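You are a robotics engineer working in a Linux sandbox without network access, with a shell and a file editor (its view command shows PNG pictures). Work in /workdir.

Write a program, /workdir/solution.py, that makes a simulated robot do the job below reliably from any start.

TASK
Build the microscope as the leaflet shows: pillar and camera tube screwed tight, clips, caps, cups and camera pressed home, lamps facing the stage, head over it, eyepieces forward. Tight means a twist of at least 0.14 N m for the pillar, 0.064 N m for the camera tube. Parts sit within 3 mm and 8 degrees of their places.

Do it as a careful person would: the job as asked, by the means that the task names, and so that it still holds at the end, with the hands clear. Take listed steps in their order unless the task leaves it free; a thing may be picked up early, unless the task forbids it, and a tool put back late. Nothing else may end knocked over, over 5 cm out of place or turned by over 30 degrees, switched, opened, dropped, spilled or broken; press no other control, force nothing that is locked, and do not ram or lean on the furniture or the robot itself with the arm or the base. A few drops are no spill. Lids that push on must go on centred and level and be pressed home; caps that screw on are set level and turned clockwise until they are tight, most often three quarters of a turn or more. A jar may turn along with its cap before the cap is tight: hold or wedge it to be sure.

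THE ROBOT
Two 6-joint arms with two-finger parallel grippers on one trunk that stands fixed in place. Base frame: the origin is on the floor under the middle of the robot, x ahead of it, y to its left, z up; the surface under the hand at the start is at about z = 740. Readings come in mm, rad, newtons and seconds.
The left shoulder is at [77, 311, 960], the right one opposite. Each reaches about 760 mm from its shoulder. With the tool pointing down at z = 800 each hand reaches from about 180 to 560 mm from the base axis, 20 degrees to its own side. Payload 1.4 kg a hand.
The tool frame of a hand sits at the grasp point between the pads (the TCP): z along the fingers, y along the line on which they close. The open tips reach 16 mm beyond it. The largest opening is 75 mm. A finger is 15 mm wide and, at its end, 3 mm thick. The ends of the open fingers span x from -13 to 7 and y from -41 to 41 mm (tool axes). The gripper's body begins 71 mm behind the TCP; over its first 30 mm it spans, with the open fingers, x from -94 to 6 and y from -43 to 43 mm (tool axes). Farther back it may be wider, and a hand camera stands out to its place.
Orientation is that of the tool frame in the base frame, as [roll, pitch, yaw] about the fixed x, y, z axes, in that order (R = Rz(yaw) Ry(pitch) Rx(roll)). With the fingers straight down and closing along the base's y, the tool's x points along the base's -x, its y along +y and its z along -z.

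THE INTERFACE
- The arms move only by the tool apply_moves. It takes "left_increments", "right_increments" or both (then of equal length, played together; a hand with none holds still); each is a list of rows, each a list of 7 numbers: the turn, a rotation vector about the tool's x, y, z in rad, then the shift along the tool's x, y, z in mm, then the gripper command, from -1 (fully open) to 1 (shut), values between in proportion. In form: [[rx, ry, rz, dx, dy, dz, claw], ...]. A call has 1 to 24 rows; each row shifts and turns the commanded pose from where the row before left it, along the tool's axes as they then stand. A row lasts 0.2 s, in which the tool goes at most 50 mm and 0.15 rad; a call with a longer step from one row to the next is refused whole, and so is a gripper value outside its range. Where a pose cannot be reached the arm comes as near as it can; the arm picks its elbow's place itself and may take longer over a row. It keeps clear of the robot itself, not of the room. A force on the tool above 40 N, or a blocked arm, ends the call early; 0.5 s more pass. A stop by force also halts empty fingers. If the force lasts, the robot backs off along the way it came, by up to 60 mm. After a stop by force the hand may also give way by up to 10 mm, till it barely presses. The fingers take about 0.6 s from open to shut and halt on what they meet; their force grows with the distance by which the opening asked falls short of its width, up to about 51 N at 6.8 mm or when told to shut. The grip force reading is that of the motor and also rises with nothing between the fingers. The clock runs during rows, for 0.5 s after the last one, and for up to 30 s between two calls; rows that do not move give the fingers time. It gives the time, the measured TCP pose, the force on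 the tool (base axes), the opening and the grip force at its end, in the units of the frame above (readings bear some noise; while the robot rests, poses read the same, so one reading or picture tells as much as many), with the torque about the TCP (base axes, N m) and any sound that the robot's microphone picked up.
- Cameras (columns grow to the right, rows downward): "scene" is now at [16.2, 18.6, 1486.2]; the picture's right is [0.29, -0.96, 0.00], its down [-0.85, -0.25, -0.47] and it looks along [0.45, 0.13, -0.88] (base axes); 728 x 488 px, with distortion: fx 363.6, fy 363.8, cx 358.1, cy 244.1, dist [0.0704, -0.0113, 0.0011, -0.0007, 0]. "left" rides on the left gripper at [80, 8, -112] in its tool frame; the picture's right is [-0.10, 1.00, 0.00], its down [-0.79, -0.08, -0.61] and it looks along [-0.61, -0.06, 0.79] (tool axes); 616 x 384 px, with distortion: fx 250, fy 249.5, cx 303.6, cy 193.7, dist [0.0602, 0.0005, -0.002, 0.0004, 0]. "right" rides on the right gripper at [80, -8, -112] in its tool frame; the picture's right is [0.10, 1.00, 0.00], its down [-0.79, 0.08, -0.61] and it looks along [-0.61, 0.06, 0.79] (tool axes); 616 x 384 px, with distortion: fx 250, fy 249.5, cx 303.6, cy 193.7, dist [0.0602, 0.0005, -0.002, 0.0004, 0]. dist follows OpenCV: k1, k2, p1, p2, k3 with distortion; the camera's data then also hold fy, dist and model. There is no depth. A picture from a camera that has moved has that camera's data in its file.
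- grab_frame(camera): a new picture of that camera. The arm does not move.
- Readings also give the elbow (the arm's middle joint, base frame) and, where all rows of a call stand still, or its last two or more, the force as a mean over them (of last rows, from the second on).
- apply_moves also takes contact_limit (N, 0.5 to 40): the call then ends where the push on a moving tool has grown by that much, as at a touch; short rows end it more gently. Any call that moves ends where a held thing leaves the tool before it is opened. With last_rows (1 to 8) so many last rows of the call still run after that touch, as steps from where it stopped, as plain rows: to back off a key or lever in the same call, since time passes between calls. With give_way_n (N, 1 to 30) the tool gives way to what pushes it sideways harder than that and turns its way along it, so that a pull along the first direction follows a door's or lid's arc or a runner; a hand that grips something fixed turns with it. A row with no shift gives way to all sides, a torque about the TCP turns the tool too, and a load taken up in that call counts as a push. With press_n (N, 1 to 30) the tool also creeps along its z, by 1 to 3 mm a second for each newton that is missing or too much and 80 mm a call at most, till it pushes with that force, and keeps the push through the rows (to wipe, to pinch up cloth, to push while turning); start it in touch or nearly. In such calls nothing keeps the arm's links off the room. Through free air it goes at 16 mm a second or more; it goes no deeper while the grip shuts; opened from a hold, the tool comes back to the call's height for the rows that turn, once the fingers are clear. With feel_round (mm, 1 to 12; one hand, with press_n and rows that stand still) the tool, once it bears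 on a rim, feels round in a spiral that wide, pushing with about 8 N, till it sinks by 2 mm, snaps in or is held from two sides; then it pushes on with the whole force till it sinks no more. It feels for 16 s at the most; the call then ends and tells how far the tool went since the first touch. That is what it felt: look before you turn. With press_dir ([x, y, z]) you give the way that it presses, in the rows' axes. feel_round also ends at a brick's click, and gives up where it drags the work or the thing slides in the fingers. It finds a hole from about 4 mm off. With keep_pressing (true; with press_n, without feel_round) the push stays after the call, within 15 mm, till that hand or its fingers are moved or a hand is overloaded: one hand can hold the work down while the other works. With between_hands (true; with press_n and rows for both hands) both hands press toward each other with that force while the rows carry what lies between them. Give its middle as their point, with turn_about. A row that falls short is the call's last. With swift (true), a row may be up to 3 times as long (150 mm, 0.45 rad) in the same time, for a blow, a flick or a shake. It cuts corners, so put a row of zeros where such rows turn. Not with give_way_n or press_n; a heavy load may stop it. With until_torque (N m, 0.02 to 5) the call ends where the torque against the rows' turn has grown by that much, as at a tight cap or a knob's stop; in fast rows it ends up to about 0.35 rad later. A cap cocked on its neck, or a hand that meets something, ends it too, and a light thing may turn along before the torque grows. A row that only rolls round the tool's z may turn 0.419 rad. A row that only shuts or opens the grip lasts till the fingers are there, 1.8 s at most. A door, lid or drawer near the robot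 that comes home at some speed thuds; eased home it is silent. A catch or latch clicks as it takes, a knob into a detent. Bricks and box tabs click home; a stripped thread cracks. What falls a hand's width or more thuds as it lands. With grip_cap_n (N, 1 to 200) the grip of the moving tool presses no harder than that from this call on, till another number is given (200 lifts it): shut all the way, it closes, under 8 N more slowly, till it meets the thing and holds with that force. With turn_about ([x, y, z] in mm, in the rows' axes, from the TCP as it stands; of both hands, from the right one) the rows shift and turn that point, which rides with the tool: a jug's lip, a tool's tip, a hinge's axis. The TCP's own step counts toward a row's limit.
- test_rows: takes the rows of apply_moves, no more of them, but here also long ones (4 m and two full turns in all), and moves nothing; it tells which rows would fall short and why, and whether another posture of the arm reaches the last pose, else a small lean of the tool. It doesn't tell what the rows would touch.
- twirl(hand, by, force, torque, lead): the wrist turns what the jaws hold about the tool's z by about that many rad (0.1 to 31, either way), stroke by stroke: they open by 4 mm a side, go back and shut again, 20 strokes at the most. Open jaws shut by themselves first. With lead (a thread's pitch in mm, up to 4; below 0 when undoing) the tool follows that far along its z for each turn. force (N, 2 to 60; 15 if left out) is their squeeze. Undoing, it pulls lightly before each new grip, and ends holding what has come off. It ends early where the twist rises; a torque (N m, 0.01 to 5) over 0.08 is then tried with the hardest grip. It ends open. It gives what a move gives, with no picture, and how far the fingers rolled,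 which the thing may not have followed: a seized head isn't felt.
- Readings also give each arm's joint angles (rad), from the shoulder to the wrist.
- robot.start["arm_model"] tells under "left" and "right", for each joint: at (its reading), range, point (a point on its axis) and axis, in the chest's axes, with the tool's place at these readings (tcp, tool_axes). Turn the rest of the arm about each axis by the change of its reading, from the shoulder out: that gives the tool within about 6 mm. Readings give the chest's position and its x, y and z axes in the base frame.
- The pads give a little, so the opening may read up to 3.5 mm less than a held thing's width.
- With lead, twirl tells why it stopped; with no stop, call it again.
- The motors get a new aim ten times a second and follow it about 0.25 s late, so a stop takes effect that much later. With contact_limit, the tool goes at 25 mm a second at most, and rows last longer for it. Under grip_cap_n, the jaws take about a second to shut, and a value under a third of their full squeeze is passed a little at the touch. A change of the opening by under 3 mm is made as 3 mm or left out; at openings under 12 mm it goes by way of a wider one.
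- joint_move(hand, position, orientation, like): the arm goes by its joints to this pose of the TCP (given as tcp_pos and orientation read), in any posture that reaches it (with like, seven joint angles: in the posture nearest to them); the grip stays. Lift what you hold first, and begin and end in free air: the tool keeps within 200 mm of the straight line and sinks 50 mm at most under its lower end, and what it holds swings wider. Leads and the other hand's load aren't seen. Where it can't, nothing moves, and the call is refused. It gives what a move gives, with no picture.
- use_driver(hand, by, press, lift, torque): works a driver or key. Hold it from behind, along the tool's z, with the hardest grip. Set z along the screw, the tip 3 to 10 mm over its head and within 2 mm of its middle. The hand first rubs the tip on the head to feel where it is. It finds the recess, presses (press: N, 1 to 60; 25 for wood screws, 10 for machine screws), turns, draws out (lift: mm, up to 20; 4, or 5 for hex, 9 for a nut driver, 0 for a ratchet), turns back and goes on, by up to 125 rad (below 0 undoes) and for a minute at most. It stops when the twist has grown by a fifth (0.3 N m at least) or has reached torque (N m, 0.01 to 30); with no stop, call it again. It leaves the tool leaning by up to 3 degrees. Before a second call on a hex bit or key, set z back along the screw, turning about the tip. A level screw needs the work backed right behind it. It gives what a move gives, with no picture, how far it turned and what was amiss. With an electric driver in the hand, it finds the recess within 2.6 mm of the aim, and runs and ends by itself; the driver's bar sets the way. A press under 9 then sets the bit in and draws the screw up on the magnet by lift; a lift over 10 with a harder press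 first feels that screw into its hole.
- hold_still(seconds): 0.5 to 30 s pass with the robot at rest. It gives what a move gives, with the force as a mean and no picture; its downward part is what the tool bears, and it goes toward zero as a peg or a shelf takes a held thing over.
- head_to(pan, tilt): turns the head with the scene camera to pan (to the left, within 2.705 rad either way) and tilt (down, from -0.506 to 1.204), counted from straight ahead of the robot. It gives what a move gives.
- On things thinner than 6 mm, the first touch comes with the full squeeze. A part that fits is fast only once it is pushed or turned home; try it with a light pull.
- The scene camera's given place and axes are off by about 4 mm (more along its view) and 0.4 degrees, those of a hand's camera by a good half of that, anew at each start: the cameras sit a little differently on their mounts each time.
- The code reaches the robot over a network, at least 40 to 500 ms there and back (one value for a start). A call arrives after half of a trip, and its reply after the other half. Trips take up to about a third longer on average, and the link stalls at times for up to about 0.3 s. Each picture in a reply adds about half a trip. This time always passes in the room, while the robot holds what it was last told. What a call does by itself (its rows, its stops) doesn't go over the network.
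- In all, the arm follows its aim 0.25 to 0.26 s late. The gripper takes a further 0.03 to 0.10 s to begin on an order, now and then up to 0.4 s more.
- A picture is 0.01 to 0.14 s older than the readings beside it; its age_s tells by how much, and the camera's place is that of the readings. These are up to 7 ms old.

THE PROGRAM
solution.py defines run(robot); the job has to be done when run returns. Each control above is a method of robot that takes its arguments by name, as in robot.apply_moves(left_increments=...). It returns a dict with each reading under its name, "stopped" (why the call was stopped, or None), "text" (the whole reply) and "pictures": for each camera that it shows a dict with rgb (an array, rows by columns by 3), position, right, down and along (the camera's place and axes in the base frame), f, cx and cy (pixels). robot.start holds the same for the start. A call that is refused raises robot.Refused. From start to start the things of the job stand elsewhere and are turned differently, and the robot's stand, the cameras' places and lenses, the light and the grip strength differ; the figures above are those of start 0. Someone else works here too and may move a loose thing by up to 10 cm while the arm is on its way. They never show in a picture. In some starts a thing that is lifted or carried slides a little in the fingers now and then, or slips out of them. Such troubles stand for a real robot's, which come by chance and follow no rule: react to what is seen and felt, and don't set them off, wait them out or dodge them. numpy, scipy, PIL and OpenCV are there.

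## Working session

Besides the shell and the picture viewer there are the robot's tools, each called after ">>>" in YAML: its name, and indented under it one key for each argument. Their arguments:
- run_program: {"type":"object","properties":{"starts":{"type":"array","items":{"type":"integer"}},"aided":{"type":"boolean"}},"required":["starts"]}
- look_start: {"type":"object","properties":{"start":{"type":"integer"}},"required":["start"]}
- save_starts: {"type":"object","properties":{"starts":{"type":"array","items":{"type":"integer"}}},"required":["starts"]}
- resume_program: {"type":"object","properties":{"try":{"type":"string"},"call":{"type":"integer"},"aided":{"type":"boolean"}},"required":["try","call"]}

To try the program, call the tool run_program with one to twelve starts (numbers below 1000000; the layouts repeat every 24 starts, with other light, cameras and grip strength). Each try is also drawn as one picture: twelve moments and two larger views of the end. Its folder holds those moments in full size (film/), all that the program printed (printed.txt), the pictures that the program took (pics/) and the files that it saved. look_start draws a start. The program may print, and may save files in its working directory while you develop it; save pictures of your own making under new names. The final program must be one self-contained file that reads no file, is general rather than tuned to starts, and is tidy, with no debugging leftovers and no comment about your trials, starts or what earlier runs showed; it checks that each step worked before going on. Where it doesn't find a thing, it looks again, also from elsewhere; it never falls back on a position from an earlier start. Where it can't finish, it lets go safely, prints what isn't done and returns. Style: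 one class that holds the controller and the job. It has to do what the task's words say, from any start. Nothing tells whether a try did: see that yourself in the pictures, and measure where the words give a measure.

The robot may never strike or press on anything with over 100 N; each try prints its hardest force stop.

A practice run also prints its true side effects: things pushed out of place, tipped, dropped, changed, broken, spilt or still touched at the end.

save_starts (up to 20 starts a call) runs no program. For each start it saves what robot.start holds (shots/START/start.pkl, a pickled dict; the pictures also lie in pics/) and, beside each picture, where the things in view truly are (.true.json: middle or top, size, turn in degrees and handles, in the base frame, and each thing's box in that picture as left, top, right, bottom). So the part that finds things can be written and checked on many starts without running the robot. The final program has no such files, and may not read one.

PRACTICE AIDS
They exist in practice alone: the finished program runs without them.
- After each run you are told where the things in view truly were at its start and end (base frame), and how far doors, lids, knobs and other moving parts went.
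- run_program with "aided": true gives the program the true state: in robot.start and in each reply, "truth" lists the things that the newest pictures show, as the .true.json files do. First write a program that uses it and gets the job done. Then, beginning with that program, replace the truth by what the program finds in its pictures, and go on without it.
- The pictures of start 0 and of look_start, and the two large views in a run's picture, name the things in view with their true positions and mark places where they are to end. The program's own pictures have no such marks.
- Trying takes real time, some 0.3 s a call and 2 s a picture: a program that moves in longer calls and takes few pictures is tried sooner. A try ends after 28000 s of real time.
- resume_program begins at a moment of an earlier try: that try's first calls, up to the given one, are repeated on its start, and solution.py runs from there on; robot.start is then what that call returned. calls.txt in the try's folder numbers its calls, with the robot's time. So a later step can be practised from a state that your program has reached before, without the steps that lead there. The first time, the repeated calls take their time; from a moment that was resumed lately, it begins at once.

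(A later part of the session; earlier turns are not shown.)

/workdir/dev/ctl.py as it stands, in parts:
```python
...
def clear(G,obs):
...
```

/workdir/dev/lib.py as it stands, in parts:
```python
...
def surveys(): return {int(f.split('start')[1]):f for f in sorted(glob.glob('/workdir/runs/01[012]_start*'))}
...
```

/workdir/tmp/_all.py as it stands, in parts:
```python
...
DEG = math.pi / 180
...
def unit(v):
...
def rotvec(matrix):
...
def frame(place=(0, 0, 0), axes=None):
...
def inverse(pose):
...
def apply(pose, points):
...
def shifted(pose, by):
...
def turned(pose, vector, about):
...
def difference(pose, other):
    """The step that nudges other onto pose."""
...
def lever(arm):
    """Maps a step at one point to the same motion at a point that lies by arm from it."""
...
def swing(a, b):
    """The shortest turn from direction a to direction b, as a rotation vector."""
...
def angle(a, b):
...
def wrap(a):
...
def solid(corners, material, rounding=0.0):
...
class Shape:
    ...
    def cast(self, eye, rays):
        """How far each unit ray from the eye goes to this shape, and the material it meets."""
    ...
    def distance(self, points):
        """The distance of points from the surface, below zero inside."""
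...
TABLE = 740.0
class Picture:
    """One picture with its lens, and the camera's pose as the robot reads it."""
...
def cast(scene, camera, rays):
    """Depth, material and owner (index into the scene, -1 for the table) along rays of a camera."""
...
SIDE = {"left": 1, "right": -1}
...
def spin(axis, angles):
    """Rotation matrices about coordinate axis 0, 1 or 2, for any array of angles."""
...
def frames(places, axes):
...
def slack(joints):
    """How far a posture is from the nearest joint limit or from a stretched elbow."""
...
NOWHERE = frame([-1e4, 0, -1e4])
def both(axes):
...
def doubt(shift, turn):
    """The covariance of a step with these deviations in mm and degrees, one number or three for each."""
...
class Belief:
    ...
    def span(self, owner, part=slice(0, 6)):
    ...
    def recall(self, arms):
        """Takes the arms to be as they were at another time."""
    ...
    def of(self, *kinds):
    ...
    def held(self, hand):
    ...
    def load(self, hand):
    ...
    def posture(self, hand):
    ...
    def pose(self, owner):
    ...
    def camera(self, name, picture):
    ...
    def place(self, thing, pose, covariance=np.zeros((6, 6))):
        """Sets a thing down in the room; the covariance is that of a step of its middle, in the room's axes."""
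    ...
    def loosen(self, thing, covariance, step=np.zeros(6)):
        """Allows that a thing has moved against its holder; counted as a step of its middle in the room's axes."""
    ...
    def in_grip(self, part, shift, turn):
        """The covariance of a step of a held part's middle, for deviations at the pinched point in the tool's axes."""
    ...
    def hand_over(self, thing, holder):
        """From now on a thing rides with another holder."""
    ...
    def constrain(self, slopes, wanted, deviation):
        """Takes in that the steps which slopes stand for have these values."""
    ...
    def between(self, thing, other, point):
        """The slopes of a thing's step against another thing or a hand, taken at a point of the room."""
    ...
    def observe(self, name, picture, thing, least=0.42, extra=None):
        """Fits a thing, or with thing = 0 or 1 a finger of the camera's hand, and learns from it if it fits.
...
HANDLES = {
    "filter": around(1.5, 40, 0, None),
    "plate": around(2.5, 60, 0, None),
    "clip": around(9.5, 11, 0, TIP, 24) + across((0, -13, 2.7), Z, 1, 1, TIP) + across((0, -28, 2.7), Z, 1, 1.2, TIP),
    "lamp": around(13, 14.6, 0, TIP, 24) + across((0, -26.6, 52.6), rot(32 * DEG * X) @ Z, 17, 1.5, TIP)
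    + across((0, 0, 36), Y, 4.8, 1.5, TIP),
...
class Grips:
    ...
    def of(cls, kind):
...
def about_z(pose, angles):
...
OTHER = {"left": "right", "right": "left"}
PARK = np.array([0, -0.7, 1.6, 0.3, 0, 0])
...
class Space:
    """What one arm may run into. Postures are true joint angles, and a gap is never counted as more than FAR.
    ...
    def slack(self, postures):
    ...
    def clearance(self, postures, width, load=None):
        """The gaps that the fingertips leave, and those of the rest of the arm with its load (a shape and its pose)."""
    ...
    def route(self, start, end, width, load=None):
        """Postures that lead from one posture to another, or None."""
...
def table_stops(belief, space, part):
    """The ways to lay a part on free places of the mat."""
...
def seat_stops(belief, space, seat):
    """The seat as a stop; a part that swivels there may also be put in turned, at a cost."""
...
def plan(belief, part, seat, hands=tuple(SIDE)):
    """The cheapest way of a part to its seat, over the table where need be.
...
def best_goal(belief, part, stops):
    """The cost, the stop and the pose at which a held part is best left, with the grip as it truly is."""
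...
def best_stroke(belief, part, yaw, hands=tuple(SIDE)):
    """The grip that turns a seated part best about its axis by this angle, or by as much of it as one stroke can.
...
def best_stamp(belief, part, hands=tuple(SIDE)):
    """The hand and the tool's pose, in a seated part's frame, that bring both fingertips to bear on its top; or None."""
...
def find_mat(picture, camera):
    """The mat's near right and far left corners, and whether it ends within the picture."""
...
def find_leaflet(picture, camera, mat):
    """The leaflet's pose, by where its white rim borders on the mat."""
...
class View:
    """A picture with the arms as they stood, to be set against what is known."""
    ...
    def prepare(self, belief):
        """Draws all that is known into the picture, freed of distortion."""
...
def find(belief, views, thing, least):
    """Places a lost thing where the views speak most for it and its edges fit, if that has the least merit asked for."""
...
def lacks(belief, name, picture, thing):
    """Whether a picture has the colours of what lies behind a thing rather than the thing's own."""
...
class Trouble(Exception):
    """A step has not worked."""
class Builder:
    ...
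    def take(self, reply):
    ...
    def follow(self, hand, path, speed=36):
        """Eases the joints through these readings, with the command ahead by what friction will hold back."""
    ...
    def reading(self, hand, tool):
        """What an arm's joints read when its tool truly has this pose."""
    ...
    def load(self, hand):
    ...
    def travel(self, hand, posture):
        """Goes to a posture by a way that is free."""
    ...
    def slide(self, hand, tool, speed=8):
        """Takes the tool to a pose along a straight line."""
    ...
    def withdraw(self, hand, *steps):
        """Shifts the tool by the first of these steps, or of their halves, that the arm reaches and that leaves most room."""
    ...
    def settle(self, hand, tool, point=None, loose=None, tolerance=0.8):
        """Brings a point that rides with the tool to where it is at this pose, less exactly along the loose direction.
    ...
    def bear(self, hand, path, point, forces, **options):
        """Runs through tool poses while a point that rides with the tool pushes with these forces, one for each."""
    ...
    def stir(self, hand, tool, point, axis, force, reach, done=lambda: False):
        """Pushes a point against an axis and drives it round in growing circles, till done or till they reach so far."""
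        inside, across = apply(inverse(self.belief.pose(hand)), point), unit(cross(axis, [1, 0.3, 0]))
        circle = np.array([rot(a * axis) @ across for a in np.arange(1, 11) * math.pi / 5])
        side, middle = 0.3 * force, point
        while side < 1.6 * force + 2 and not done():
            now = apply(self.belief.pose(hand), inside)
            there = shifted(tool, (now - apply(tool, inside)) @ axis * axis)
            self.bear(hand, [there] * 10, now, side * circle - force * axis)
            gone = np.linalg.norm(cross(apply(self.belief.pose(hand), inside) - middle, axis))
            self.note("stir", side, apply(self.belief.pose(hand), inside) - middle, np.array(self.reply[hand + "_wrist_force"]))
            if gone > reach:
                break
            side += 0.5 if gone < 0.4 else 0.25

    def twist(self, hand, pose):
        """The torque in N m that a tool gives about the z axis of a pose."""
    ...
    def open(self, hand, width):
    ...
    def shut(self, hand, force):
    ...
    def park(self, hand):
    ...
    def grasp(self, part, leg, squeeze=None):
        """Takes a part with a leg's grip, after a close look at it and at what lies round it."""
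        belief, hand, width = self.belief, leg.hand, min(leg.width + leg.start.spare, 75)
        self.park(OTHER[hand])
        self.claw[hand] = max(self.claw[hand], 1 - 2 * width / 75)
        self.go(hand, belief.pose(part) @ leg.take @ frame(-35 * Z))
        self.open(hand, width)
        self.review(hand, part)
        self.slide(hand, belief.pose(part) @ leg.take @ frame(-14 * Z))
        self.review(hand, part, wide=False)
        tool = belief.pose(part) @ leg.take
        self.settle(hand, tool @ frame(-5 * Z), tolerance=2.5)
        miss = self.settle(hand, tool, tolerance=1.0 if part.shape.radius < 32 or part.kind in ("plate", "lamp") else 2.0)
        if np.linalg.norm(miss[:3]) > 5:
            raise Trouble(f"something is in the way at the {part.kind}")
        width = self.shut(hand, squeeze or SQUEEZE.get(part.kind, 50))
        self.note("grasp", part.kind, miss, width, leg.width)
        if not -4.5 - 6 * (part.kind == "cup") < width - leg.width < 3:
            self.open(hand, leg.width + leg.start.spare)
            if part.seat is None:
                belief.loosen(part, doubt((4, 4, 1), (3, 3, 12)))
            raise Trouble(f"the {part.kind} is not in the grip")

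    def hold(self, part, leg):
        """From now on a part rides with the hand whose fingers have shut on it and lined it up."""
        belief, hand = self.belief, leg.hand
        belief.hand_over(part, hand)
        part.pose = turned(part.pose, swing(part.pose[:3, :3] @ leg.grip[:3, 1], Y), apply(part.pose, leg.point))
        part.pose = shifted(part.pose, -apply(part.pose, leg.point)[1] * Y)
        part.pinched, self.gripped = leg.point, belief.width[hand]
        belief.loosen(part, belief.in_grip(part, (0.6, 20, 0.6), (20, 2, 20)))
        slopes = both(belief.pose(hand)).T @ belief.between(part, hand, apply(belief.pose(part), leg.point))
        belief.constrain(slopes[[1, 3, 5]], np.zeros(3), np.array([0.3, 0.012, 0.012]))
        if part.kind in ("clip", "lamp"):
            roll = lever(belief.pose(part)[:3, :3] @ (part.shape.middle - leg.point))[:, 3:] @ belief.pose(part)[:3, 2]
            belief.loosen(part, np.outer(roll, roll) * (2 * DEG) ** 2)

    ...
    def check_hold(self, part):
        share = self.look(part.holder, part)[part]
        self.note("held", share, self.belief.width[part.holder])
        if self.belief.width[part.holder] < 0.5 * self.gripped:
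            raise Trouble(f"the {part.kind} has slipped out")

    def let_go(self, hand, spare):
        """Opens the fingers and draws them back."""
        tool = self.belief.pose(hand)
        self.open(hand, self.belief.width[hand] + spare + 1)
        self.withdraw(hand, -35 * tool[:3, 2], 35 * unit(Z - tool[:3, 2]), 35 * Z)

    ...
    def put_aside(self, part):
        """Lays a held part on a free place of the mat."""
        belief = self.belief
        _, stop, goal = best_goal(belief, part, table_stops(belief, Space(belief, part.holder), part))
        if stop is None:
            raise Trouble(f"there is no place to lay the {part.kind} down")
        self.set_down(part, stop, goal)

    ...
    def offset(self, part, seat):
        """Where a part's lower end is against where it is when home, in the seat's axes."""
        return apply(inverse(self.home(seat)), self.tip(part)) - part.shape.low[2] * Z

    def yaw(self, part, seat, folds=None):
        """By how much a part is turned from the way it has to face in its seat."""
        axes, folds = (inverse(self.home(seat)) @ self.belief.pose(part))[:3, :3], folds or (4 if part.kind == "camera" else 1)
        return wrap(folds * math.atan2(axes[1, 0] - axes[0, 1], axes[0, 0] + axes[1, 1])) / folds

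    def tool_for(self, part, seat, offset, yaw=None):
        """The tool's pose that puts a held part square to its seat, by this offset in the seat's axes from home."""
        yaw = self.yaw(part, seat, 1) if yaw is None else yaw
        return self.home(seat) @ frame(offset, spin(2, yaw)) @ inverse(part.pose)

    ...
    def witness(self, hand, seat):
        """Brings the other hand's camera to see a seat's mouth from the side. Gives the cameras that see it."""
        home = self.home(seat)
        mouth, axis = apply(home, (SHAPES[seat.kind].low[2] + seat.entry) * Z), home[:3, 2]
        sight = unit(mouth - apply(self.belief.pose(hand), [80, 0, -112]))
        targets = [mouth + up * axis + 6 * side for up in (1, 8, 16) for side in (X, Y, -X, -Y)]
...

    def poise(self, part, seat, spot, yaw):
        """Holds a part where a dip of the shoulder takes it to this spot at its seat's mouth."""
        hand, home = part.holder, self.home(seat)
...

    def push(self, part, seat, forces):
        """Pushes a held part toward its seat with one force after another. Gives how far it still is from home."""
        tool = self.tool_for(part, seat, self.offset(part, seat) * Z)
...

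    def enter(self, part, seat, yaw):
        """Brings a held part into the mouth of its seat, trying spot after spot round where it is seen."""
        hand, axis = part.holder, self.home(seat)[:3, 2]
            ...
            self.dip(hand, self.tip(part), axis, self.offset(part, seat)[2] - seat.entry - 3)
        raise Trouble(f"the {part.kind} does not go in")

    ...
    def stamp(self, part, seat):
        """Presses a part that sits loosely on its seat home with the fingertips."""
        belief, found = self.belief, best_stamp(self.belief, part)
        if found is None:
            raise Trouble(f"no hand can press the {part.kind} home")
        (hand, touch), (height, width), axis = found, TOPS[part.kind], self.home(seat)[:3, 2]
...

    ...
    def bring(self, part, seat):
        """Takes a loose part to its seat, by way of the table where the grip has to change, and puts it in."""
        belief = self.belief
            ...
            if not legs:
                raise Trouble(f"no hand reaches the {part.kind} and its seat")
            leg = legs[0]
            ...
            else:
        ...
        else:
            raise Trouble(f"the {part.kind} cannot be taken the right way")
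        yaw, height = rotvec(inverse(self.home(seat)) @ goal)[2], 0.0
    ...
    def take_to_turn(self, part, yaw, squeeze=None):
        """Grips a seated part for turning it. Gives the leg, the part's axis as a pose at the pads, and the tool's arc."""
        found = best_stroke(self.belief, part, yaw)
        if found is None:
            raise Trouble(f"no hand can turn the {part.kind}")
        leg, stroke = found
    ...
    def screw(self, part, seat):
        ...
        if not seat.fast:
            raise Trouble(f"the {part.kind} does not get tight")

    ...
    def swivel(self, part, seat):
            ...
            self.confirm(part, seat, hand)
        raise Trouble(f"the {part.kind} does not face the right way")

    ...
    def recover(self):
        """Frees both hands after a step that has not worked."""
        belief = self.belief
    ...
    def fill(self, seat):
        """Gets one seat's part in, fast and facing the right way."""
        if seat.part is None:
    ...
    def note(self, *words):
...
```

```bash
cd /workdir; sed -n 50,80p dev/survey_run.py | cut -c1-240; grep -h SQ runs/032_start1/log.txt; for d in runs/032_start73 runs/032_start97; do grep -E "grasp cup|held|SOUND|push|stamp" $d/log.txt | cut -c1-100 | head -14; done
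```

```text
    S=int(os.getcwd().split('start')[-1])%24
    tr=[t for c in ('scene','left','right') for t in json.load(open(f'/workdir/shots/{S}/pics/000_{c}.true.json'))['things']]
    B=np.array([t for t in tr if t['name']=='microscope base'][0]['centre']); rng=np.random.default_rng(S)
    def ok(h,Q,m=45):
        b=balls(h,Q,75); 
        return ((b[...,2]-RADII>900)&(b[...,1]+RADII<hi[1]-m)&(b[...,0]+RADII<lo[0]+470+0.35*(b[...,2]-740)-m)&((b[...,0]-RADII>190)|(b[...,2]-RADII>1060)|(np.arange(len(RADII))>=len(BALLS)))&(SIDE[h]*b[...,1]-RADII>-190)).all(-1)
    for h in SIDE:
        x0,x1=lo[0]+110,lo[0]+370; ys=(hi[1]-150,(hi[1]+B[1])/2-30) if h=='left' else (lo[1]+150,(lo[1]+B[1])/2+30)
        T=[B,B+[-60,30*SIDE[h],0],B+[30,40*SIDE[h],0],[x1,ys[1],740],[x1,ys[0],740],[x0,ys[0],740],[x0,ys[1],740],B+[-100,0,0]]; done=[]
        for t in T:
            N=4000; el=rng.uniform(45,90,N)*DEG; az=rng.uniform(-np.pi,np.pi,N); d=rng.uniform(270,420,N)
            Rm=spin(2,az)@spin(1,np.pi/2+el)@spin(2,rng.uniform(-np.pi,np.pi,N)); cam=np.array(t)-d[:,None]*Rm[:,:,2]; Rt=Rm@spin(1,15*DEG)
            Q=backward(h,frames(cam-Rt@[80,0,-112],Rt)); k=np.flatnonzero(slack(Q)>0.15); k=k[ok(h,Q[k])]
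            sc=-d[k]/150+(np.minimum(np.linalg.norm(Q[k,None]-np.array(done),axis=2).min(1),1.0) if done else 0)-0.15*np.linalg.norm(Q[k]-q[h],axis=1)
            for i in k[np.argsort(-sc)][:60]:
                if ok(h,q[h]+np.linspace(0.1,1,15)[:,None]*(Q[i]-q[h]),30).all():
                    es=[glide(h,Q[i])]
                    for it in range(5):
                        if len(done)%2==0: es.append(fine(h,Q[i],(len(done)//2+S)%4))
                    pic(h,'view'); done.append(Q[i]); break
            else: print(h,'no view',t)
        if not ok(h,q[h]+np.linspace(0.1,1,15)[:,None]*(PARK-q[h]),20).all(): print('park path?')
        glide(h,PARK)
    pic('scene','scene')
    pickle.dump(log,open('log.pkl','wb'))
41 SQ 2 26.70 26.70 6.00
46 SQ 3 26.70 26.70 6.90
51 SQ 4 26.70 26.70 5.40
56 SQ 6 26.70 26.70 6.20
61 SQ 9 26.70 26.70 5.90
66 SQ 15 24.50 24.50 12.10
71 SQ 30 21.70 21.70 26.90
41 grasp cup [0.5 -0.3 0.5|0.2 0.0 0.2] 28.00 32.90
43 held 0.70 28.00
47 held 0.60 28.00
63 push 3 [0.7  0.7  0.58] [0.  0.5 4.3]
66 push 0 [-2.83 -0.45  8.41] [-1.5 -1.9  1.2]
86 push 3 [-0.52 -4.03  3.95] [-0.4  0.5  4. ]
87 push 0 [-0.93 -4.36  4.64] [-0.3  0.4  1.4]
102 push 3 [-0.43 -1.39  1.49] [-0.9 -1.3  1.5]
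107 push 6.00 [ 0.51 -3.93  0.88] [-0.7 -2.   7.2]
108 push 9.00 [ 0.54 -0.8  -4.54] [-0.3  0.8  7.3]
109 push 12.00 [ 14.44  18.34 -32.6 ] [0.2 0.2 5. ]
110 push 15.00 [  9.42  11.23 -44.9 ] [-0.9 -2.6 18.3]
111 push 18.00 [ 10.91  11.73 -48.11] [-2.5 -7.9 30. ]
112 push 21.00 [ 12.18  12.04 -49.86] [ -5.2 -10.8  32.8]
40 grasp cup [-0.1 0.2 -0.1|-0.0 0.4 -0.2] 25.50 32.90
42 held 0.55 24.70
46 held 0.52 24.70
58 push 3 [ 4.34  5.65 -3.34] [ 0.7 -0.7  1.5]
63 push 0 [ 1.98  2.74 -7.82] [-0.3 -1.7 -0.2]
66 stamp left 0.00
79 stamped 3 [-1.4 1.3 -2.3|0.8 0.1 -0.1] [-0.1  0.   2. ]
80 stamped 6 [-3.0 5.3 -7.9|1.7 0.5 -0.0] [ 0.9 -1.2  2.5]
81 stamped 9 [-3.1 5.8 -8.3|1.7 0.8 0.1] [-0.4 -0.5  5.2]
82 stamped 12 [-2.9 5.7 -8.2|1.6 0.8 0.2] [-0.2  0.3  7. ]
83 stamped 15 [-3.2 5.7 -8.7|1.6 0.9 0.2] [ 1.3 -1.9 10.4]
84 stamped 18 [-4.1 4.9 -8.9|1.6 1.0 -0.0] [ 0.6 -0.3 13.5]
85 stamped 21 [-4.8 5.4 -9.4|1.7 1.1 -0.0] [-0.9  0.8 16.8]
86 stamped 24 [-5.8 4.4 -9.9|1.6 1.3 -0.3] [ 0.3  0.  18.3]
```

```bash
cd /workdir; cp -r src bak/src_2245; cat > src/l_seeing.py <<'EOF'
    # ------------------------------------------------------------ looking

    def look(self, name, *first, slides=True):
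        """Takes a picture and fits all that it shows, these things first. Gives each thing's share of found edges."""
        belief = self.belief
        picture = Picture(self.robot.grab_frame(camera=name)["pictures"][name])
        self.view = View(belief, name, picture)
        for finger in (0, 1) if name in SIDE and not belief.held(name) else ():
            belief.observe(name, picture, finger)
        order = sorted(belief.things, key=lambda thing: (thing.kind != "base", "tray" in thing.kind, -thing.shape.radius))
        order = [*first, *(thing for thing in order if thing.kind != "leaflet" and thing not in first)]
        squashed = [part for part in belief.of("cup") if part.holder in SIDE and belief.width[part.holder] < 30]
        for part in first:
            if part.holder in SIDE and slides and part not in squashed:
                self.check_grip(part)
        return {thing: None if thing.lost or thing in squashed else belief.observe(name, picture, thing) for thing in order}

    def refit(self, thing, guesses, least):
        """Moves a thing to where the last picture shows it, if one of these guesses at how far it may have moved
        (a covariance, and by how much more of its edges have to be found) leads to a better fit."""
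        belief, view = self.belief, self.view
        still = belief.observe(view.name, view.picture, thing, extra=np.zeros((6, 6)))
        for wide, gain in guesses if still else ():
            share, step = belief.observe(view.name, view.picture, thing, extra=wide) or (0, None)
            if share > max(still[0] + gain, least):
                self.note("MOVED", thing.kind, still[0], share, step)
                belief.loosen(thing, wide / 2, step)
                return True
        return False

    def check_grip(self, part):
        """Follows a held part if the last picture shows that it has slid or turned between the pads."""
        belief, small = self.belief, part.shape.radius < 45
        belief.loosen(part, belief.in_grip(part, (0.2, 0.05, 0.2), 0.25))
        self.refit(part, [(belief.in_grip(part, (2 * n, 0.2, 2 * n), (0.5, 4 * n + 4 * small, 0.5)), 0.05 + 0.025 * n)
                          for n in (1, 3)], 0.45)

    def review(self, hand, *targets, wide=True):
        """Checks before a close move that the loose things still lie where they lay."""
        belief = self.belief
        for name in (hand, "scene") if wide else (hand,):
            shares = self.look(name, *targets)
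            self.note("review", name, [shares[thing] for thing in targets])
            for thing, share in shares.items():
                if thing.holder is not None or share is None or share > (0.5 if thing in targets else 0.35):
                    continue
                guesses = [(doubt((6, 6, 0.5), (2, 2, 12)), 0.2), (doubt(6, 12), 0.25)]
                if name == hand and thing in targets and self.refit(thing, guesses, 0.55):
                    belief.observe(name, self.view.picture, thing)
                elif lacks(belief, name, self.view.picture, thing):
                    self.lose(thing)
                    raise Trouble(f"the {thing.kind} has been moved")

    def lose(self, thing):
        """From now on a thing has to be looked for, first where it was last."""
        thing.clues = [apply(self.belief.pose(thing), thing.shape.middle) * [1, 1, 0] + TABLE * Z]
        if thing.seat:
            thing.seat.part, thing.seat.fast, thing.seat, thing.turns = None, False, None, 0.0
        self.belief.place(thing, NOWHERE)

    def vantage(self, hand, targets, distance, rises=(35, 90), avoid=()):
        """Brings a hand's camera to where it sees some points from about this far, across the lines of sight to avoid.

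        Gives its line of sight, or None if there is no such place."""
        belief, count, targets = self.belief, 6000, np.reshape(targets, (-1, 3))
        space, random = Space(belief, hand), self.random
        far, rise = distance * random.uniform(0.8, 1.9, count), random.uniform(*rises, count) * DEG
        sight = spin(2, random.uniform(-math.pi, math.pi, count)) @ spin(1, math.pi / 2 + rise)
        axes = sight @ spin(2, random.uniform(-math.pi, math.pi, count)) @ spin(1, random.uniform(5, 25, count) * DEG)
        eyes = targets.mean(0) - far[:, None] * sight[..., 2]
        postures = space.postures(frames(eyes - axes @ [80, 0, -112], axes))
        merit = -np.abs(np.log(far / distance)) * 3 - 0.15 * np.linalg.norm(postures - belief.posture(hand), axis=1)
        if len(avoid):
            merit -= 2.5 * ((sight[..., 2] @ np.transpose(avoid)) ** 2).max(1)
        order = np.argsort(-merit)
        order = order[space.slack(postures[order]) > 0.12]
        if len(order):
            order = order[np.minimum(*space.clearance(postures[order], belief.width[hand], self.load(hand))) > 22]
        scene = [solid for solid in belief.scene(OTHER[hand]) if solid[0].distance(apply(inverse(solid[1]), targets)).min() > 3]
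        for i in order[:60]:
            blocked = cast(scene, frame(eyes[i]), unit(targets - eyes[i]))[0] < np.linalg.norm(targets - eyes[i], axis=1) - 8
            merit[i] -= 4 * np.mean(blocked)
        for i in sorted(order[:60], key=lambda i: -merit[i])[:5]:
            if space.route(belief.posture(hand), postures[i], belief.width[hand], self.load(hand)):
                self.travel(hand, postures[i])
                return sight[i, :, 2]
        return None

    def tour(self, views, spots, distance):
        """Adds a view of each hand's spots to the views, from a side that they do not yet show it from."""
        belief = self.belief
        belief.floor = TABLE + max([0] + [thing.shape.high[2] - thing.shape.low[2] + 10 for thing in belief.things if thing.lost])
        try:
            for hand in SIDE:
                for spot in spots[hand]:
                    sights = [spot - view.picture.read[:3, 3] for view in views]
                    known = [unit(sight) for sight in sights if np.linalg.norm(sight) < 1.5 * distance]
                    if self.vantage(hand, spot, distance, (45, 90), known) is not None:
                        self.look(hand)
                        views.append(self.view)
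                self.park(hand)
        finally:
            belief.floor = TABLE

    def sweep(self, views, things, *merits):
        """Places those of these things that are lost, the plainest first."""
        belief, arms = self.belief, self.belief.arms()
        for least in merits:
            lost = [thing for thing in things if thing.lost]
            for view in views if lost else ():
                view.prepare(belief)
            belief.recall(arms)
            for thing in lost:
                merit = find(belief, views, thing, least)
                self.note("find", thing.kind, least, merit, not thing.lost, thing.sure)

    def search(self, everywhere):
        """Looks for the lost things, from afar near their last places or everywhere, then closely where it is in doubt."""
        belief, lost = self.belief, [thing for thing in self.belief.things if thing.lost]
        for hand in SIDE:
            self.park(hand)
        self.look("scene")
        views, scene, base = [self.view], self.view.picture, belief.of("base")[0]
        self.sweep(views, belief.of("base", "wide tray", "small tray"), 0.6)
        spots = self.shared([clue for thing in lost for clue in thing.clues[:1] * 3])
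        (near, right), (_, left) = belief.mat
        for hand, edge in (("left", left - 150), ("right", right + 150)) if everywhere else ():
            middle = np.append(belief.mat.mean(0), TABLE) if base.lost else base.pose[:3, 3]
            inner = (edge + middle[1]) / 2 + 45 * SIDE[hand]
            grid = [(near + 370, inner), (near + 370, edge), (near + 110, edge), (near + 110, inner)]
            spots[hand] = [middle, middle + 30 * unit([-2, SIDE[hand], 0]), *(np.append(spot, TABLE) for spot in grid),
                           middle - 150 * X, middle]
        self.tour(views, spots, 280)
        if everywhere:
            belief.mat = find_mat(scene, belief.camera("scene", scene)[0])[0]
        self.sweep(views, lost, 1.15, 0.95, 0.75)
        doubtful = [thing for thing in lost if thing.kind in HANDLES and (thing.lost or not thing.sure or thing.kind in ("clip", "lamp"))]
        self.tour(views, self.shared([clue for thing in doubtful for clue in thing.clues[:1 + thing.lost] * 2]), 150)
        for thing in doubtful:
            belief.place(thing, NOWHERE)
        self.sweep(views, lost, 1.15, 0.95, 0.75)

    @staticmethod
    def shared(spots):
        """Shares spots out to the hands on whose side they lie."""
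        return {hand: [spot for spot in spots if SIDE[hand] * spot[1] >= 0] for hand in SIDE}

    def survey(self):
        """Finds the mat, the leaflet and the kit."""
        belief = self.belief
        for hand in SIDE:
            self.follow(hand, [PARK])
        for _ in range(3):
            self.look("scene")
            picture = self.view.picture
            belief.mat, whole = find_mat(picture, picture.read)
            if whole:
                break
            sight = np.append(belief.mat.mean(0), TABLE) - picture.read[:3, 3]
            self.take(self.robot.head_to(pan=math.atan2(sight[1], sight[0]), tilt=min(angle(sight, Z) - math.pi / 2, 1.2)))
        belief.place(belief.of("leaflet")[0], find_leaflet(picture, picture.read, belief.mat))
        self.search(True)

EOF
cd dev; OMP_NUM_THREADS=1 python - <<'EOF'
from lib import *
for s,f in surveys().items():
    e=[e for e in pickle.load(open(f+'/log.pkl','rb')) if 'pic' in e][0]; p=Picture(e['pic']); m,w=find_mat(p,p.read); print(s,w,m.round().ravel(),end=' | ')
EOF
```

```text
2 True [ 194. -491.  897.  487.] | 0 True [ 192. -331.  886.  638.] | 1 True [ 187. -430.  884.  545.] | 10 True [ 250. -478.  953.  496.] | 11 True [ 251. -432.  955.  538.] | 13 True [ 243. -332.  941.  637.] | 3 True [ 167. -434.  844.  543.] | 4 True [ 290. -504.  998.  477.] | 5 True [ 293. -340. 1004.  640.] | 6 True [ 240. -433.  951.  550.] | 7 True [ 241. -490.  944.  488.] | 8 True [ 287. -335.  993.  643.] | 9 True [ 197. -385.  888.  579.] | 12 True [ 246. -380.  948.  597.] | 14 True [ 245. -431.  957.  547.] | 15 True [ 236. -330.  937.  647.] | 16 True [ 285. -443.  998.  535.] | 17 True [ 243. -346.  961.  645.] | 18 True [ 244. -343.  956.  640.] | 19 True [ 239. -340.  941.  632.] | 20 True [ 191. -486.  889.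  485.] | 21 True [ 192. -448.  894.  532.] | 22 True [ 249. -425.  950.  544.] | 23 True [ 240. -289.  938.  678.] | 
```

```bash
cd /workdir; cat > src/m_job.py <<'EOF'
    # ------------------------------------------------------------ taking and leaving parts

    def grasp(self, part, leg, squeeze=None):
        """Takes a part with a leg's grip, after a close look at it and at what lies round it."""
        belief, hand, width = self.belief, leg.hand, min(leg.width + leg.start.spare, 75)
        self.park(OTHER[hand])
        self.claw[hand] = max(self.claw[hand], 1 - 2 * width / 75)
        self.tried = belief.pose(part) @ leg.take
        self.go(hand, belief.pose(part) @ leg.take @ frame(-35 * Z))
        self.open(hand, width)
        self.review(hand, part)
        self.slide(hand, belief.pose(part) @ leg.take @ frame(-14 * Z))
        self.review(hand, part, wide=False)
        tool = belief.pose(part) @ leg.take
        self.settle(hand, tool @ frame(-5 * Z), tolerance=2.5)
        miss = self.settle(hand, tool, tolerance=1.0 if part.shape.radius < 32 or part.kind in ("plate", "lamp") else 2.0)
        if np.linalg.norm(miss[:3]) > 5:
            raise Trouble(f"something is in the way at the {part.kind}")
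        width = self.shut(hand, squeeze or SQUEEZE.get(part.kind, 50))
        self.note("grasp", part.kind, miss, width, leg.width)
        if not -4.5 - 10 * (part.kind == "cup") < width - leg.width < 3:
            self.let_go(hand, leg.width + leg.start.spare - width)
            if part.seat is None:
                self.lose(part)
            raise Trouble(f"the {part.kind} is not in the grip")

    def hold(self, part, leg):
        """From now on a part rides with the hand whose fingers have shut on it and lined it up."""
        belief, hand = self.belief, leg.hand
        belief.hand_over(part, hand)
        part.pose = turned(part.pose, swing(part.pose[:3, :3] @ leg.grip[:3, 1], Y), apply(part.pose, leg.point))
        part.pose = shifted(part.pose, -apply(part.pose, leg.point)[1] * Y)
        part.pinched, self.gripped = leg.point, belief.width[hand]
        belief.loosen(part, belief.in_grip(part, (0.6, 20, 0.6), (20, 2, 20)))
        slopes = both(belief.pose(hand)).T @ belief.between(part, hand, apply(belief.pose(part), leg.point))
        belief.constrain(slopes[[1, 3, 5]], np.zeros(3), np.array([0.3, 0.012, 0.012]))
        if part.kind in ("clip", "lamp"):
            roll = lever(belief.pose(part)[:3, :3] @ (part.shape.middle - leg.point))[:, 3:] @ belief.pose(part)[:3, 2]
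            belief.loosen(part, np.outer(roll, roll) * (2 * DEG) ** 2)

    def pick_up(self, part, leg):
        self.grasp(part, leg)
        self.hold(part, leg)
        self.slide(leg.hand, shifted(self.belief.pose(leg.hand), leg.start.out))
        self.check_hold(part)

    def check_hold(self, part):
        hand = part.holder
        share = self.look(hand, part)[part]
        self.note("held", share, self.belief.width[hand])
        gone = share is not None and share < 0.3 and lacks(self.belief, hand, self.view.picture, part)
        if self.belief.width[hand] < 0.5 * self.gripped or (gone and self.gripped < 6):
            self.lose(part)
            raise Trouble(f"the {part.kind} has slipped out")

    def let_go(self, hand, spare):
        """Opens the fingers and draws them back."""
        tool = self.belief.pose(hand)
        self.open(hand, self.belief.width[hand] + spare + 1)
        self.withdraw(hand, -35 * tool[:3, 2], 35 * unit(Z - tool[:3, 2]), 35 * Z)

    def set_down(self, part, stop, goal):
        belief, hand = self.belief, part.holder
        self.go(hand, shifted(goal, 22 * Z) @ inverse(part.pose))
        self.check_hold(part)
        self.review(hand)
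        self.slide(hand, shifted(goal, 5 * Z) @ inverse(part.pose))
        self.settle(hand, shifted(goal, 3 * Z) @ inverse(part.pose), tolerance=2)
        low = apply(belief.pose(part), part.shape.cloud)
        low = low[low[:, 2].argmin()]
        self.dip(hand, low, Z, low[2] - TABLE + 0.5)
        pose = belief.pose(part)
        self.note("down", difference(pose, goal))
        belief.hand_over(part, None)
        belief.pin(part, frame([*pose[:2, 3], goal[2, 3]], goal[:3, :3]), np.zeros((6, 6)))
        belief.loosen(part, doubt((2.5, 2.5, 0.4), (1.5, 1.5, 5)))
        self.let_go(hand, stop.spare + 11 * (part.kind == "cup"))
        self.review(hand, part, wide=False)

    def put_aside(self, part, *clear):
        """Lays a held part on a free place of the mat, well away from the points to keep clear."""
        belief = self.belief
        _, stop, goal = best_goal(belief, part, table_stops(belief, Space(belief, part.holder), part, clear))
        if stop is None:
            raise Trouble(f"there is no place to lay the {part.kind} down")
        self.set_down(part, stop, goal)

    def make_room(self, part, seat):
        """Moves aside a loose thing that lies on a part or bars its way to its seat. Tells whether there was one."""
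        belief = self.belief
        ends = [apply(belief.pose(part), part.shape.middle), self.home(seat)[:3, 3]]
        for thing in hindrances(belief, part, seat):
            goals = table_stops(belief, Space(belief, "left", [thing], True), thing, ends)
            _, legs = plan(belief, thing, goals)
            self.note("room", thing.kind, len(legs))
            if legs:
                self.pick_up(thing, legs[0])
                self.put_aside(thing, *ends)
                return True
        return False

    # ------------------------------------------------------------ putting parts in

    def home(self, seat):
        return self.belief.pose(seat.parent) @ seat.pose

    def tip(self, part):
        return apply(self.belief.pose(part), part.shape.low[2] * Z)

    def offset(self, part, seat):
        """Where a part's lower end is against where it is when home, in the seat's axes."""
        return apply(inverse(self.home(seat)), self.tip(part)) - part.shape.low[2] * Z

    def yaw(self, part, seat, folds=None):
        """By how much a part is turned from the way it has to face in its seat."""
        axes, folds = (inverse(self.home(seat)) @ self.belief.pose(part))[:3, :3], folds or (4 if part.kind == "camera" else 1)
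        return wrap(folds * math.atan2(axes[1, 0] - axes[0, 1], axes[0, 0] + axes[1, 1])) / folds

    def tool_for(self, part, seat, offset, yaw=None):
        """The tool's pose that puts a held part square to its seat, by this offset in the seat's axes from home."""
        yaw = self.yaw(part, seat, 1) if yaw is None else yaw
        return self.home(seat) @ frame(offset, spin(2, yaw)) @ inverse(part.pose)

    def watch(self, part, seat, eyes, slides=True):
        """Sees with these cameras how a held part stands to its seat."""
        shares = [self.look(eye, seat.parent, part, slides=slides) for eye in eyes]
        self.note("watch", [(s[part], s[seat.parent]) for s in shares], self.offset(part, seat))
        seen = [share[seat.parent] for share in shares if share[seat.parent] is not None]
        if seen and max(seen) < 0.3:
            raise Trouble(f"the {seat.parent.kind} is not seen where it was")

    def witness(self, hand, seat):
        """Brings the other hand's camera to see a seat's mouth from the side. Gives the cameras that see it."""
        home = self.home(seat)
        mouth, axis = apply(home, (SHAPES[seat.kind].low[2] + seat.entry) * Z), home[:3, 2]
        sight = unit(mouth - apply(self.belief.pose(hand), [80, 0, -112]))
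        targets = [mouth + up * axis + 6 * side for up in (1, 8, 16) for side in (X, Y, -X, -Y)]
        return [hand] if self.vantage(OTHER[hand], targets, 170, (15, 50), [sight, axis]) is None else [OTHER[hand], hand]

    def poise(self, part, seat, spot, yaw):
        """Holds a part where a dip of the shoulder takes it to this spot at its seat's mouth."""
        hand, home = part.holder, self.home(seat)
        fall = self.fall(hand, self.tip(part))
        offset = np.append(spot, seat.entry) + 3.2 * (fall @ home[:3, :3]) / (fall @ home[:3, 2])
        miss = self.settle(hand, self.tool_for(part, seat, offset, yaw), apply(home, offset + part.shape.low[2] * Z),
                           unit(fall), 0.55 * seat.catch)
        self.note("poised", spot, miss)

    def push(self, part, seat, forces):
        """Pushes a held part toward its seat with one force after another. Gives how far it still is from home."""
        tool = self.tool_for(part, seat, self.offset(part, seat) * Z)
        self.bear(part.holder, [tool] * len(forces), self.tip(part), -np.outer(forces, self.home(seat)[:3, 2]))
        self.note("push", forces[-1], self.offset(part, seat), np.array(self.reply[part.holder + "_wrist_force"]))
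        return self.offset(part, seat)[2]

    def enter(self, part, seat, yaw):
        """Brings a held part into the mouth of its seat, trying spot after spot round where it is seen."""
        hand, axis = part.holder, self.home(seat)[:3, 2]
        self.tried = self.tool_for(part, seat, 0 * Z, yaw)
        self.go(hand, self.tool_for(part, seat, (seat.entry + 14) * Z, yaw))
        self.check_hold(part)
        self.review(hand, seat.parent)
        eyes = self.witness(hand, seat)
        self.slide(hand, self.tool_for(part, seat, (seat.entry + 7) * Z, yaw), 4)
        self.heard.clear()
        for count, spot in enumerate(PECKS):
            if count % 3 == 0:
                self.watch(part, seat, eyes)
            self.poise(part, seat, spot * seat.catch, yaw)
            self.dip(hand, self.tip(part), axis, self.offset(part, seat)[2] - seat.entry + min(seat.free, 2.8))
            self.note("dipped", seat.entry, self.offset(part, seat))
            if seat.drop or self.push(part, seat, [1, 2, 3, 3]) < seat.entry - 0.55 * seat.free:
                self.watch(part, seat, eyes, slides=not seat.drop)
                *aside, height = self.offset(part, seat)
                if seat.drop or self.snapped() or (-3 < height < seat.entry - 0.4 * seat.free and math.hypot(*aside) < 1.6 + seat.catch / 2):
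                    return
            self.push(part, seat, [1, 0])
            self.dip(hand, self.tip(part), axis, self.offset(part, seat)[2] - seat.entry - 3)
        raise Trouble(f"the {part.kind} does not go in")

    def lower(self, part, seat, yaw):
        """Slides a held part down to its seat, pushing harder while it sticks. Gives how far it still is from home."""
        height, force = self.offset(part, seat)[2], 2.0
        while height > (1.2 if force < 6 else 2.5) and force < 15:
            heights = np.linspace(height, max(height - 30, -0.5), 3 + int(min(height, 30) / 5))
            path = [self.tool_for(part, seat, h * Z, yaw) for h in heights]
            self.bear(part.holder, path, self.tip(part), -force * self.home(seat)[:3, 2])
            height, before = self.offset(part, seat)[2], height
            force += 3 if height > (before + heights[-1]) / 2 else 0
            self.note("lowered", force, self.offset(part, seat), np.array(self.reply[part.holder + "_wrist_force"]))
        self.push(part, seat, [force, force + 1, force + 1])
        return self.push(part, seat, [force / 2, 0])

    def snapped(self):
        return any("snap" in sound or "click" in sound for sound in self.heard)

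    def press(self, hand, seat, push):
        """Has a hand push harder and harder till a part is heard to snap into its seat; push takes a list of forces,
        and gives how far from home the part then seems to be."""
        force = 3
        with contextlib.suppress(Trouble):
            while force < 24 and not self.snapped() and push(force + np.array([1, 2, 3])) > -4:
                force += 3
            push(np.linspace(force, 0, 5)[1:])
        seat.fast = self.snapped()

    def stamp(self, part, seat):
        """Presses a part that sits loosely on its seat home with the fingertips."""
        belief, found = self.belief, best_stamp(self.belief, part)
        if found is None:
            raise Trouble(f"no hand can press the {part.kind} home")
        (hand, touch), (height, width), axis = found, TOPS[part.kind], self.home(seat)[:3, 2]
        self.note("stamp", hand, angle(touch[:3, 2], -Z) / DEG)
        self.park(OTHER[hand])
        self.claw[hand], self.tried = 1 - 2 * width / 75, belief.pose(part) @ touch
        self.go(hand, belief.pose(part) @ frame(12 * Z) @ touch)
        self.review(hand, part, wide=False)
        top, tool = apply(belief.pose(part), height * Z), belief.pose(part) @ touch
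        self.settle(hand, shifted(tool, 2.5 * axis), top + 2.5 * axis, axis, 0.9)

        def push(forces):
            self.bear(hand, [tool] * len(forces), top, -np.outer(forces, axis))
            self.note("stamped", forces[-1], difference(belief.pose(hand), tool), np.array(self.reply[hand + "_wrist_force"]))
            return difference(belief.pose(hand), tool)[:3] @ axis + 3

        self.heard.clear()
        push([1, 2, 3])
        self.press(hand, seat, push)
        self.withdraw(hand, 30 * axis, 30 * unit(axis - belief.pose(hand)[:3, 2]))
        self.seat_down(part, seat, 0 if seat.fast else self.offset(part, seat)[2])
        self.confirm(part, seat, hand)
        if not seat.fast:
            raise Trouble(f"the {part.kind} has not snapped in")

    def seat_down(self, part, seat, height):
        """From now on a part rides with its seat's bearer, this far from home; all that bears it may have swivelled."""
        pose = seat.pose @ frame(height * Z, spin(2, self.yaw(part, seat, 1) * (part.kind in SWIVELS)))
        part.holder, part.seat, seat.part = seat.parent, seat, part
        rise = 0.4 if seat.fast else 0.7 if seat.fit is None else 1.5
        self.belief.pin(part, pose, doubt((0.4, 0.4, rise), (seat.lean, seat.lean, 3 * (part.kind in SWIVELS))))
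        self.unsettle(seat.parent, 1.5)

    def unsettle(self, part, degrees, yaw=0.0):
        """Allows that a seated part has turned about its axis by about this angle, and those that bear it a little."""
        if part.kind in SWIVELS:
            part.pose, span = about_z(part.pose, yaw), self.belief.span(part)
            self.belief.covariance[span, span] += doubt(0.15, (0.3 * part.seat.lean, 0.3 * part.seat.lean, degrees))
        if part.seat:
            self.unsettle(part.seat.parent, min(degrees, 2))

    def confirm(self, part, seat, hand):
        """Sees how a part sits in its seat. If it is not there, it counts as lost."""
        belief, sights = self.belief, []
        guesses = [(doubt((1, 1, 4), (3, 3, 10)), 0.12), (doubt((5, 5, 8), 15), 0.2)]
        while True:
            share = self.look(hand, seat.parent, part)[part]
            if share is not None and share < 0.55 and self.refit(part, guesses, 0.55):
                share = belief.observe(hand, self.view.picture, part)
            *aside, height = self.offset(part, seat)
            tilt = angle(part.pose[:3, 2], seat.pose[:3, 2])
            self.note("confirm", part.kind, share, self.offset(part, seat), "tilt", tilt / DEG, "yaw", self.yaw(part, seat) / DEG)
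            gone = (share or 0) < 0.4 and not seat.fast and lacks(belief, hand, self.view.picture, part)
            if gone or math.hypot(*aside) > 3.5 or tilt > 10 * DEG:
                self.lose(part)
                raise Trouble(f"the {part.kind} does not sit in its place")
            if (share or 0) > 0.4 or len(sights) == 2:
                return
            sights.append(self.vantage(hand, apply(belief.pose(part), part.shape.middle), 160, (25, 70), sights))
            if sights[-1] is None:
                return

    def bring(self, part, seat):
        """Takes a loose part to its seat, by way of the table where the grip has to change, and puts it in."""
        belief = self.belief
        for _ in range(7):
            cost, legs = plan(belief, part, seat_stops(belief, seat, part))
            self.note("plan", part.kind, cost, [(leg.hand, np.degrees(angle((leg.goal @ leg.grip)[:3, 2], -Z))) for leg in legs])
            if (not legs or burdens(belief, part)) and self.make_room(part, seat):
                continue
            if not legs:
                raise Trouble(f"no hand reaches the {part.kind} and its seat")
            leg = legs[0]
            self.pick_up(part, leg)
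            _, stop, goal = best_goal(belief, part, seat_stops(belief, seat, part) if leg.end.seated else [leg.end])
            if stop is None:
                self.put_aside(part)
            elif stop.seated:
                break
            else:
                self.set_down(part, stop, goal)
        else:
            raise Trouble(f"the {part.kind} cannot be taken the right way")
        hand, yaw, height = leg.hand, rotvec(inverse(self.home(seat)) @ goal)[2], 0.0
        self.enter(part, seat, yaw)
        self.park(OTHER[hand])
        if seat.fit == "press":
            self.press(hand, seat, lambda forces: self.push(part, seat, forces))
            height = 0 if seat.fast else 1.5
        elif seat.fit == "screw":
            height = SCREWS[part.kind].turns * SCREWS[part.kind].lead
            self.push(part, seat, [4, 4, 2, 0])
        elif not seat.drop:
            self.lower(part, seat, yaw)
        self.seat_down(part, seat, height)
        self.let_go(hand, 7)
        self.confirm(part, seat, hand)

    # ------------------------------------------------------------ turning parts in their seats

    def take_to_turn(self, part, yaw, squeeze=None):
        """Grips a seated part for turning it. Gives the leg, the part's axis as a pose at the pads, and the tool's arc."""
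        found = best_stroke(self.belief, part, yaw)
        if found is None:
            raise Trouble(f"no hand can turn the {part.kind}")
        leg, stroke = found
        self.note("stroke", part.kind, leg.hand, yaw / DEG, stroke / DEG, angle((self.belief.pose(part) @ leg.take)[:3, 2], -Z) / DEG, leg.point)
        self.grasp(part, leg, squeeze)
        return leg, self.belief.pose(part) @ frame(leg.point[2] * Z), stroke

    @staticmethod
    def arc(tool, pivot, yaw):
        shares = np.linspace(0, 1, math.ceil(abs(yaw) / 0.125) + 2)
        return [turned(tool, share * yaw * pivot[:3, 2], pivot[:3, 3]) for share in shares]

    def dragged(self, hand, bearer, stroke):
        """Sees by how much a part that swivels has turned along with a stroke."""
        belief, pose, shares = self.belief, bearer.pose, []
        self.unsettle(bearer, 3)
        picture = Picture(self.robot.grab_frame(camera=hand)["pictures"][hand])
        yaws = np.linspace(0, stroke, int(abs(stroke) / (10 * DEG)) + 2)
        for yaw in yaws:
            bearer.pose = about_z(pose, yaw)
            shares.append((belief.observe(hand, picture, bearer, extra=doubt(1.5, (0.3, 0.3, 4))) or (0,))[0])
            if shares[0] > 0.65:
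                break
        bearer.pose = about_z(pose, yaws[np.argmax(shares)])
        self.unsettle(bearer, 5 * bool(np.argmax(shares)))
        self.look(hand, bearer)
        self.note("dragged", shares, rotvec(inverse(pose) @ bearer.pose)[2] / DEG)
        return abs(rotvec(inverse(pose) @ bearer.pose)[2])

    def screw(self, part, seat):
        """Turns a part clockwise, stroke by stroke, till the pads slip on it or its bearer turns along with it,
        at a twist well above the one asked for."""
        belief, thread, firm = self.belief, SCREWS[part.kind], 0
        leg, pivot, most = self.take_to_turn(part, -200 * DEG, thread.squeeze)
        hand, start = leg.hand, belief.pose(part) @ leg.take
        centre = pivot[:3, 3]
        while True:
            stroke = -min(-most, max((thread.turns - 0.1 - part.turns) * 2 * math.pi, thread.last))
            arc, twists = self.arc(belief.pose(hand), pivot, stroke), []
            for half in (arc[:len(arc) // 2], arc[len(arc) // 2:]):
                self.bear(hand, [belief.pose(hand), *half, half[-1], half[-1]], pivot[:3, 3], -thread.press * pivot[:3, 2])
                twists.append(-self.twist(hand, pivot))
            self.bear(hand, [belief.pose(hand)] * 2, pivot[:3, 3], np.zeros(3))
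            self.open(hand, leg.width + 12)
            part.turns -= stroke / (2 * math.pi)
            part.pose = seat.pose @ frame(max(thread.turns - part.turns, 0) * thread.lead * Z)
            dragged = self.dragged(hand, seat.parent, stroke) if seat.parent.kind in SWIVELS else 0
            firm = firm + 1 if np.mean(twists) > thread.twist else 0
            self.note("twist", twists, part.turns, self.spy(hand))
            seat.fast = (dragged > 15 * DEG or firm >= thread.strokes) and part.turns > 0.7 * thread.turns
            if seat.fast or dragged > 15 * DEG or part.turns > thread.turns + 2.5:
                break
            pivot = belief.pose(part) @ frame(leg.point[2] * Z)
            tool = shifted(start, pivot[:3, 3] - centre)
            self.follow(hand, [self.reading(hand, pose) for pose in self.arc(tool, pivot, stroke)[::3][::-1]], 45)
            self.settle(hand, tool, tolerance=2)
            self.shut(hand, thread.squeeze)
        self.seat_down(part, seat, 0 if seat.fast else 2)
        self.let_go(hand, 0)
        self.confirm(part, seat, hand)
        if not seat.fast:
            raise Trouble(f"the {part.kind} does not get tight")

    def swivel(self, part, seat):
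        """Turns a seated part till it faces as it should; the camera only the way that keeps its tube tight."""
        belief = self.belief

        def wanted():
            yaw = -self.yaw(part, seat)
            return yaw - math.pi / 2 if part.kind == "camera" and yaw > 0 else yaw

        for count in range(6):
            if abs(self.yaw(part, seat)) < ASKEW[part.kind] * (1 + 0.25 * max(count - 1, 0)):
                return
            leg, pivot, stroke = self.take_to_turn(part, wanted())
            hand, tool = leg.hand, belief.pose(leg.hand)
            stroke = min(stroke, wanted(), key=abs) if abs(stroke) > 20 * DEG else wanted()
            done = aim = 0.0
            for _ in range(4):
                arc = self.arc(turned(tool, done * pivot[:3, 2], pivot[:3, 3]), pivot, aim + stroke - 2 * done)
                aim += stroke - done
                self.bear(hand, arc + arc[-1:], pivot[:3, 3], -0.5 * pivot[:3, 2])
                done = rotvec(belief.pose(hand) @ inverse(tool)) @ pivot[:3, 2]
                self.note("swivel", stroke / DEG, done / DEG, self.twist(hand, pivot))
                if abs(stroke - done) < 0.4 * ASKEW[part.kind]:
                    break
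            self.bear(hand, [belief.pose(hand)] * 2, pivot[:3, 3], np.zeros(3))
            self.unsettle(part, 2 + abs(done) / DEG / 15, done)
            self.let_go(hand, 9)
            self.confirm(part, seat, hand)
        raise Trouble(f"the {part.kind} does not face the right way")

    # ------------------------------------------------------------ the job

    def recover(self):
        """Frees both hands after a step that has not worked."""
        belief = self.belief
        for hand in sorted(SIDE, key=lambda hand: belief.held(hand) is not None):
            part = belief.held(hand)
            if part and (belief.width[hand] < 0.5 * self.gripped or "left the tool" in self.reply["text"]):
                self.lose(part)
            elif part:
                self.withdraw(hand, 25 * Z, 45 * Z)
                self.find_all()
                self.put_aside(part)
            if min(Space(belief, hand).clearance(belief.posture(hand), belief.width[hand])) < 10:
                self.let_go(hand, 8 * (self.claw[hand] == 1))
            self.park(hand)

    def find_all(self):
        """Looks for lost things that have not been searched for since they went missing."""
        for everywhere in (False, True):
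            if any(thing.lost and thing not in self.missing for thing in self.belief.things):
                self.search(everywhere)
        self.missing = [thing for thing in self.belief.things if thing.lost]

    def fill(self, seat):
        """Gets one seat's part in, fast and facing the right way."""
        belief = self.belief
        self.find_all()
        if seat.part is None:
            if seat.parent.lost or all(part.lost or part.seat for part in belief.of(seat.kind)):
                self.search(True)
            parts = [part for part in belief.of(seat.kind) if not part.lost and part.seat is None]
            if seat.parent.lost or not parts:
                raise Trouble(f"the {seat.on if parts else seat.kind} is not found")
            self.bring(min(parts, key=lambda part: len(parts) > 1 and plan(belief, part, seat_stops(belief, seat, part))[0]), seat)
        if seat.fit == "press" and not seat.fast:
            self.stamp(seat.part, seat)
        if seat.fit == "screw" and not seat.fast:
            self.screw(seat.part, seat)
        if seat.kind in SWIVELS:
            self.swivel(seat.part, seat)

    def achieve(self, seat):
        """Tries to fill a seat, each time in another way. Gives what stood against it last, or None."""
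        self.belief.failed.clear()
        for _ in range(6):
            self.tried = None
            try:
                return self.fill(seat)
            except Trouble as trouble:
                self.note("TROUBLE", trouble)
                reason = str(trouble)
                self.belief.failed += [self.tried] if self.tried is not None else []
            for _ in range(4):
                try:
                    self.recover()
                    break
                except Trouble as trouble:
                    self.note("TROUBLE in recovery", trouble)
        return reason

    def build(self):
        """Does the leaflet's steps in their order, and squares up what they have turned."""
        belief = self.belief
        seats = [seat for step in self.steps for seat in step]
        swivels = [seat for kind in ("head", "arm") for seat in seats if seat.kind == kind]
        self.survey()
        for step in self.steps:
            for i, seat in enumerate(step):
                bearers = [thing for thing in belief.of(seat.on) if thing.seat or seat.on == "base"]
                seat.parent = bearers[i % len(bearers)]
                reason = self.achieve(seat)
                if reason:
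                    print(f"Not done: the {seat.kind} and the steps after it, since {reason}.")
                    return
            for seat in swivels * (seat.kind in ("head", "tube", "cup")):
                reason = self.achieve(seat)
        for hand in SIDE:
            self.park(hand)

    def note(self, *words):
        pass
EOF
```

```text
(no output)
```

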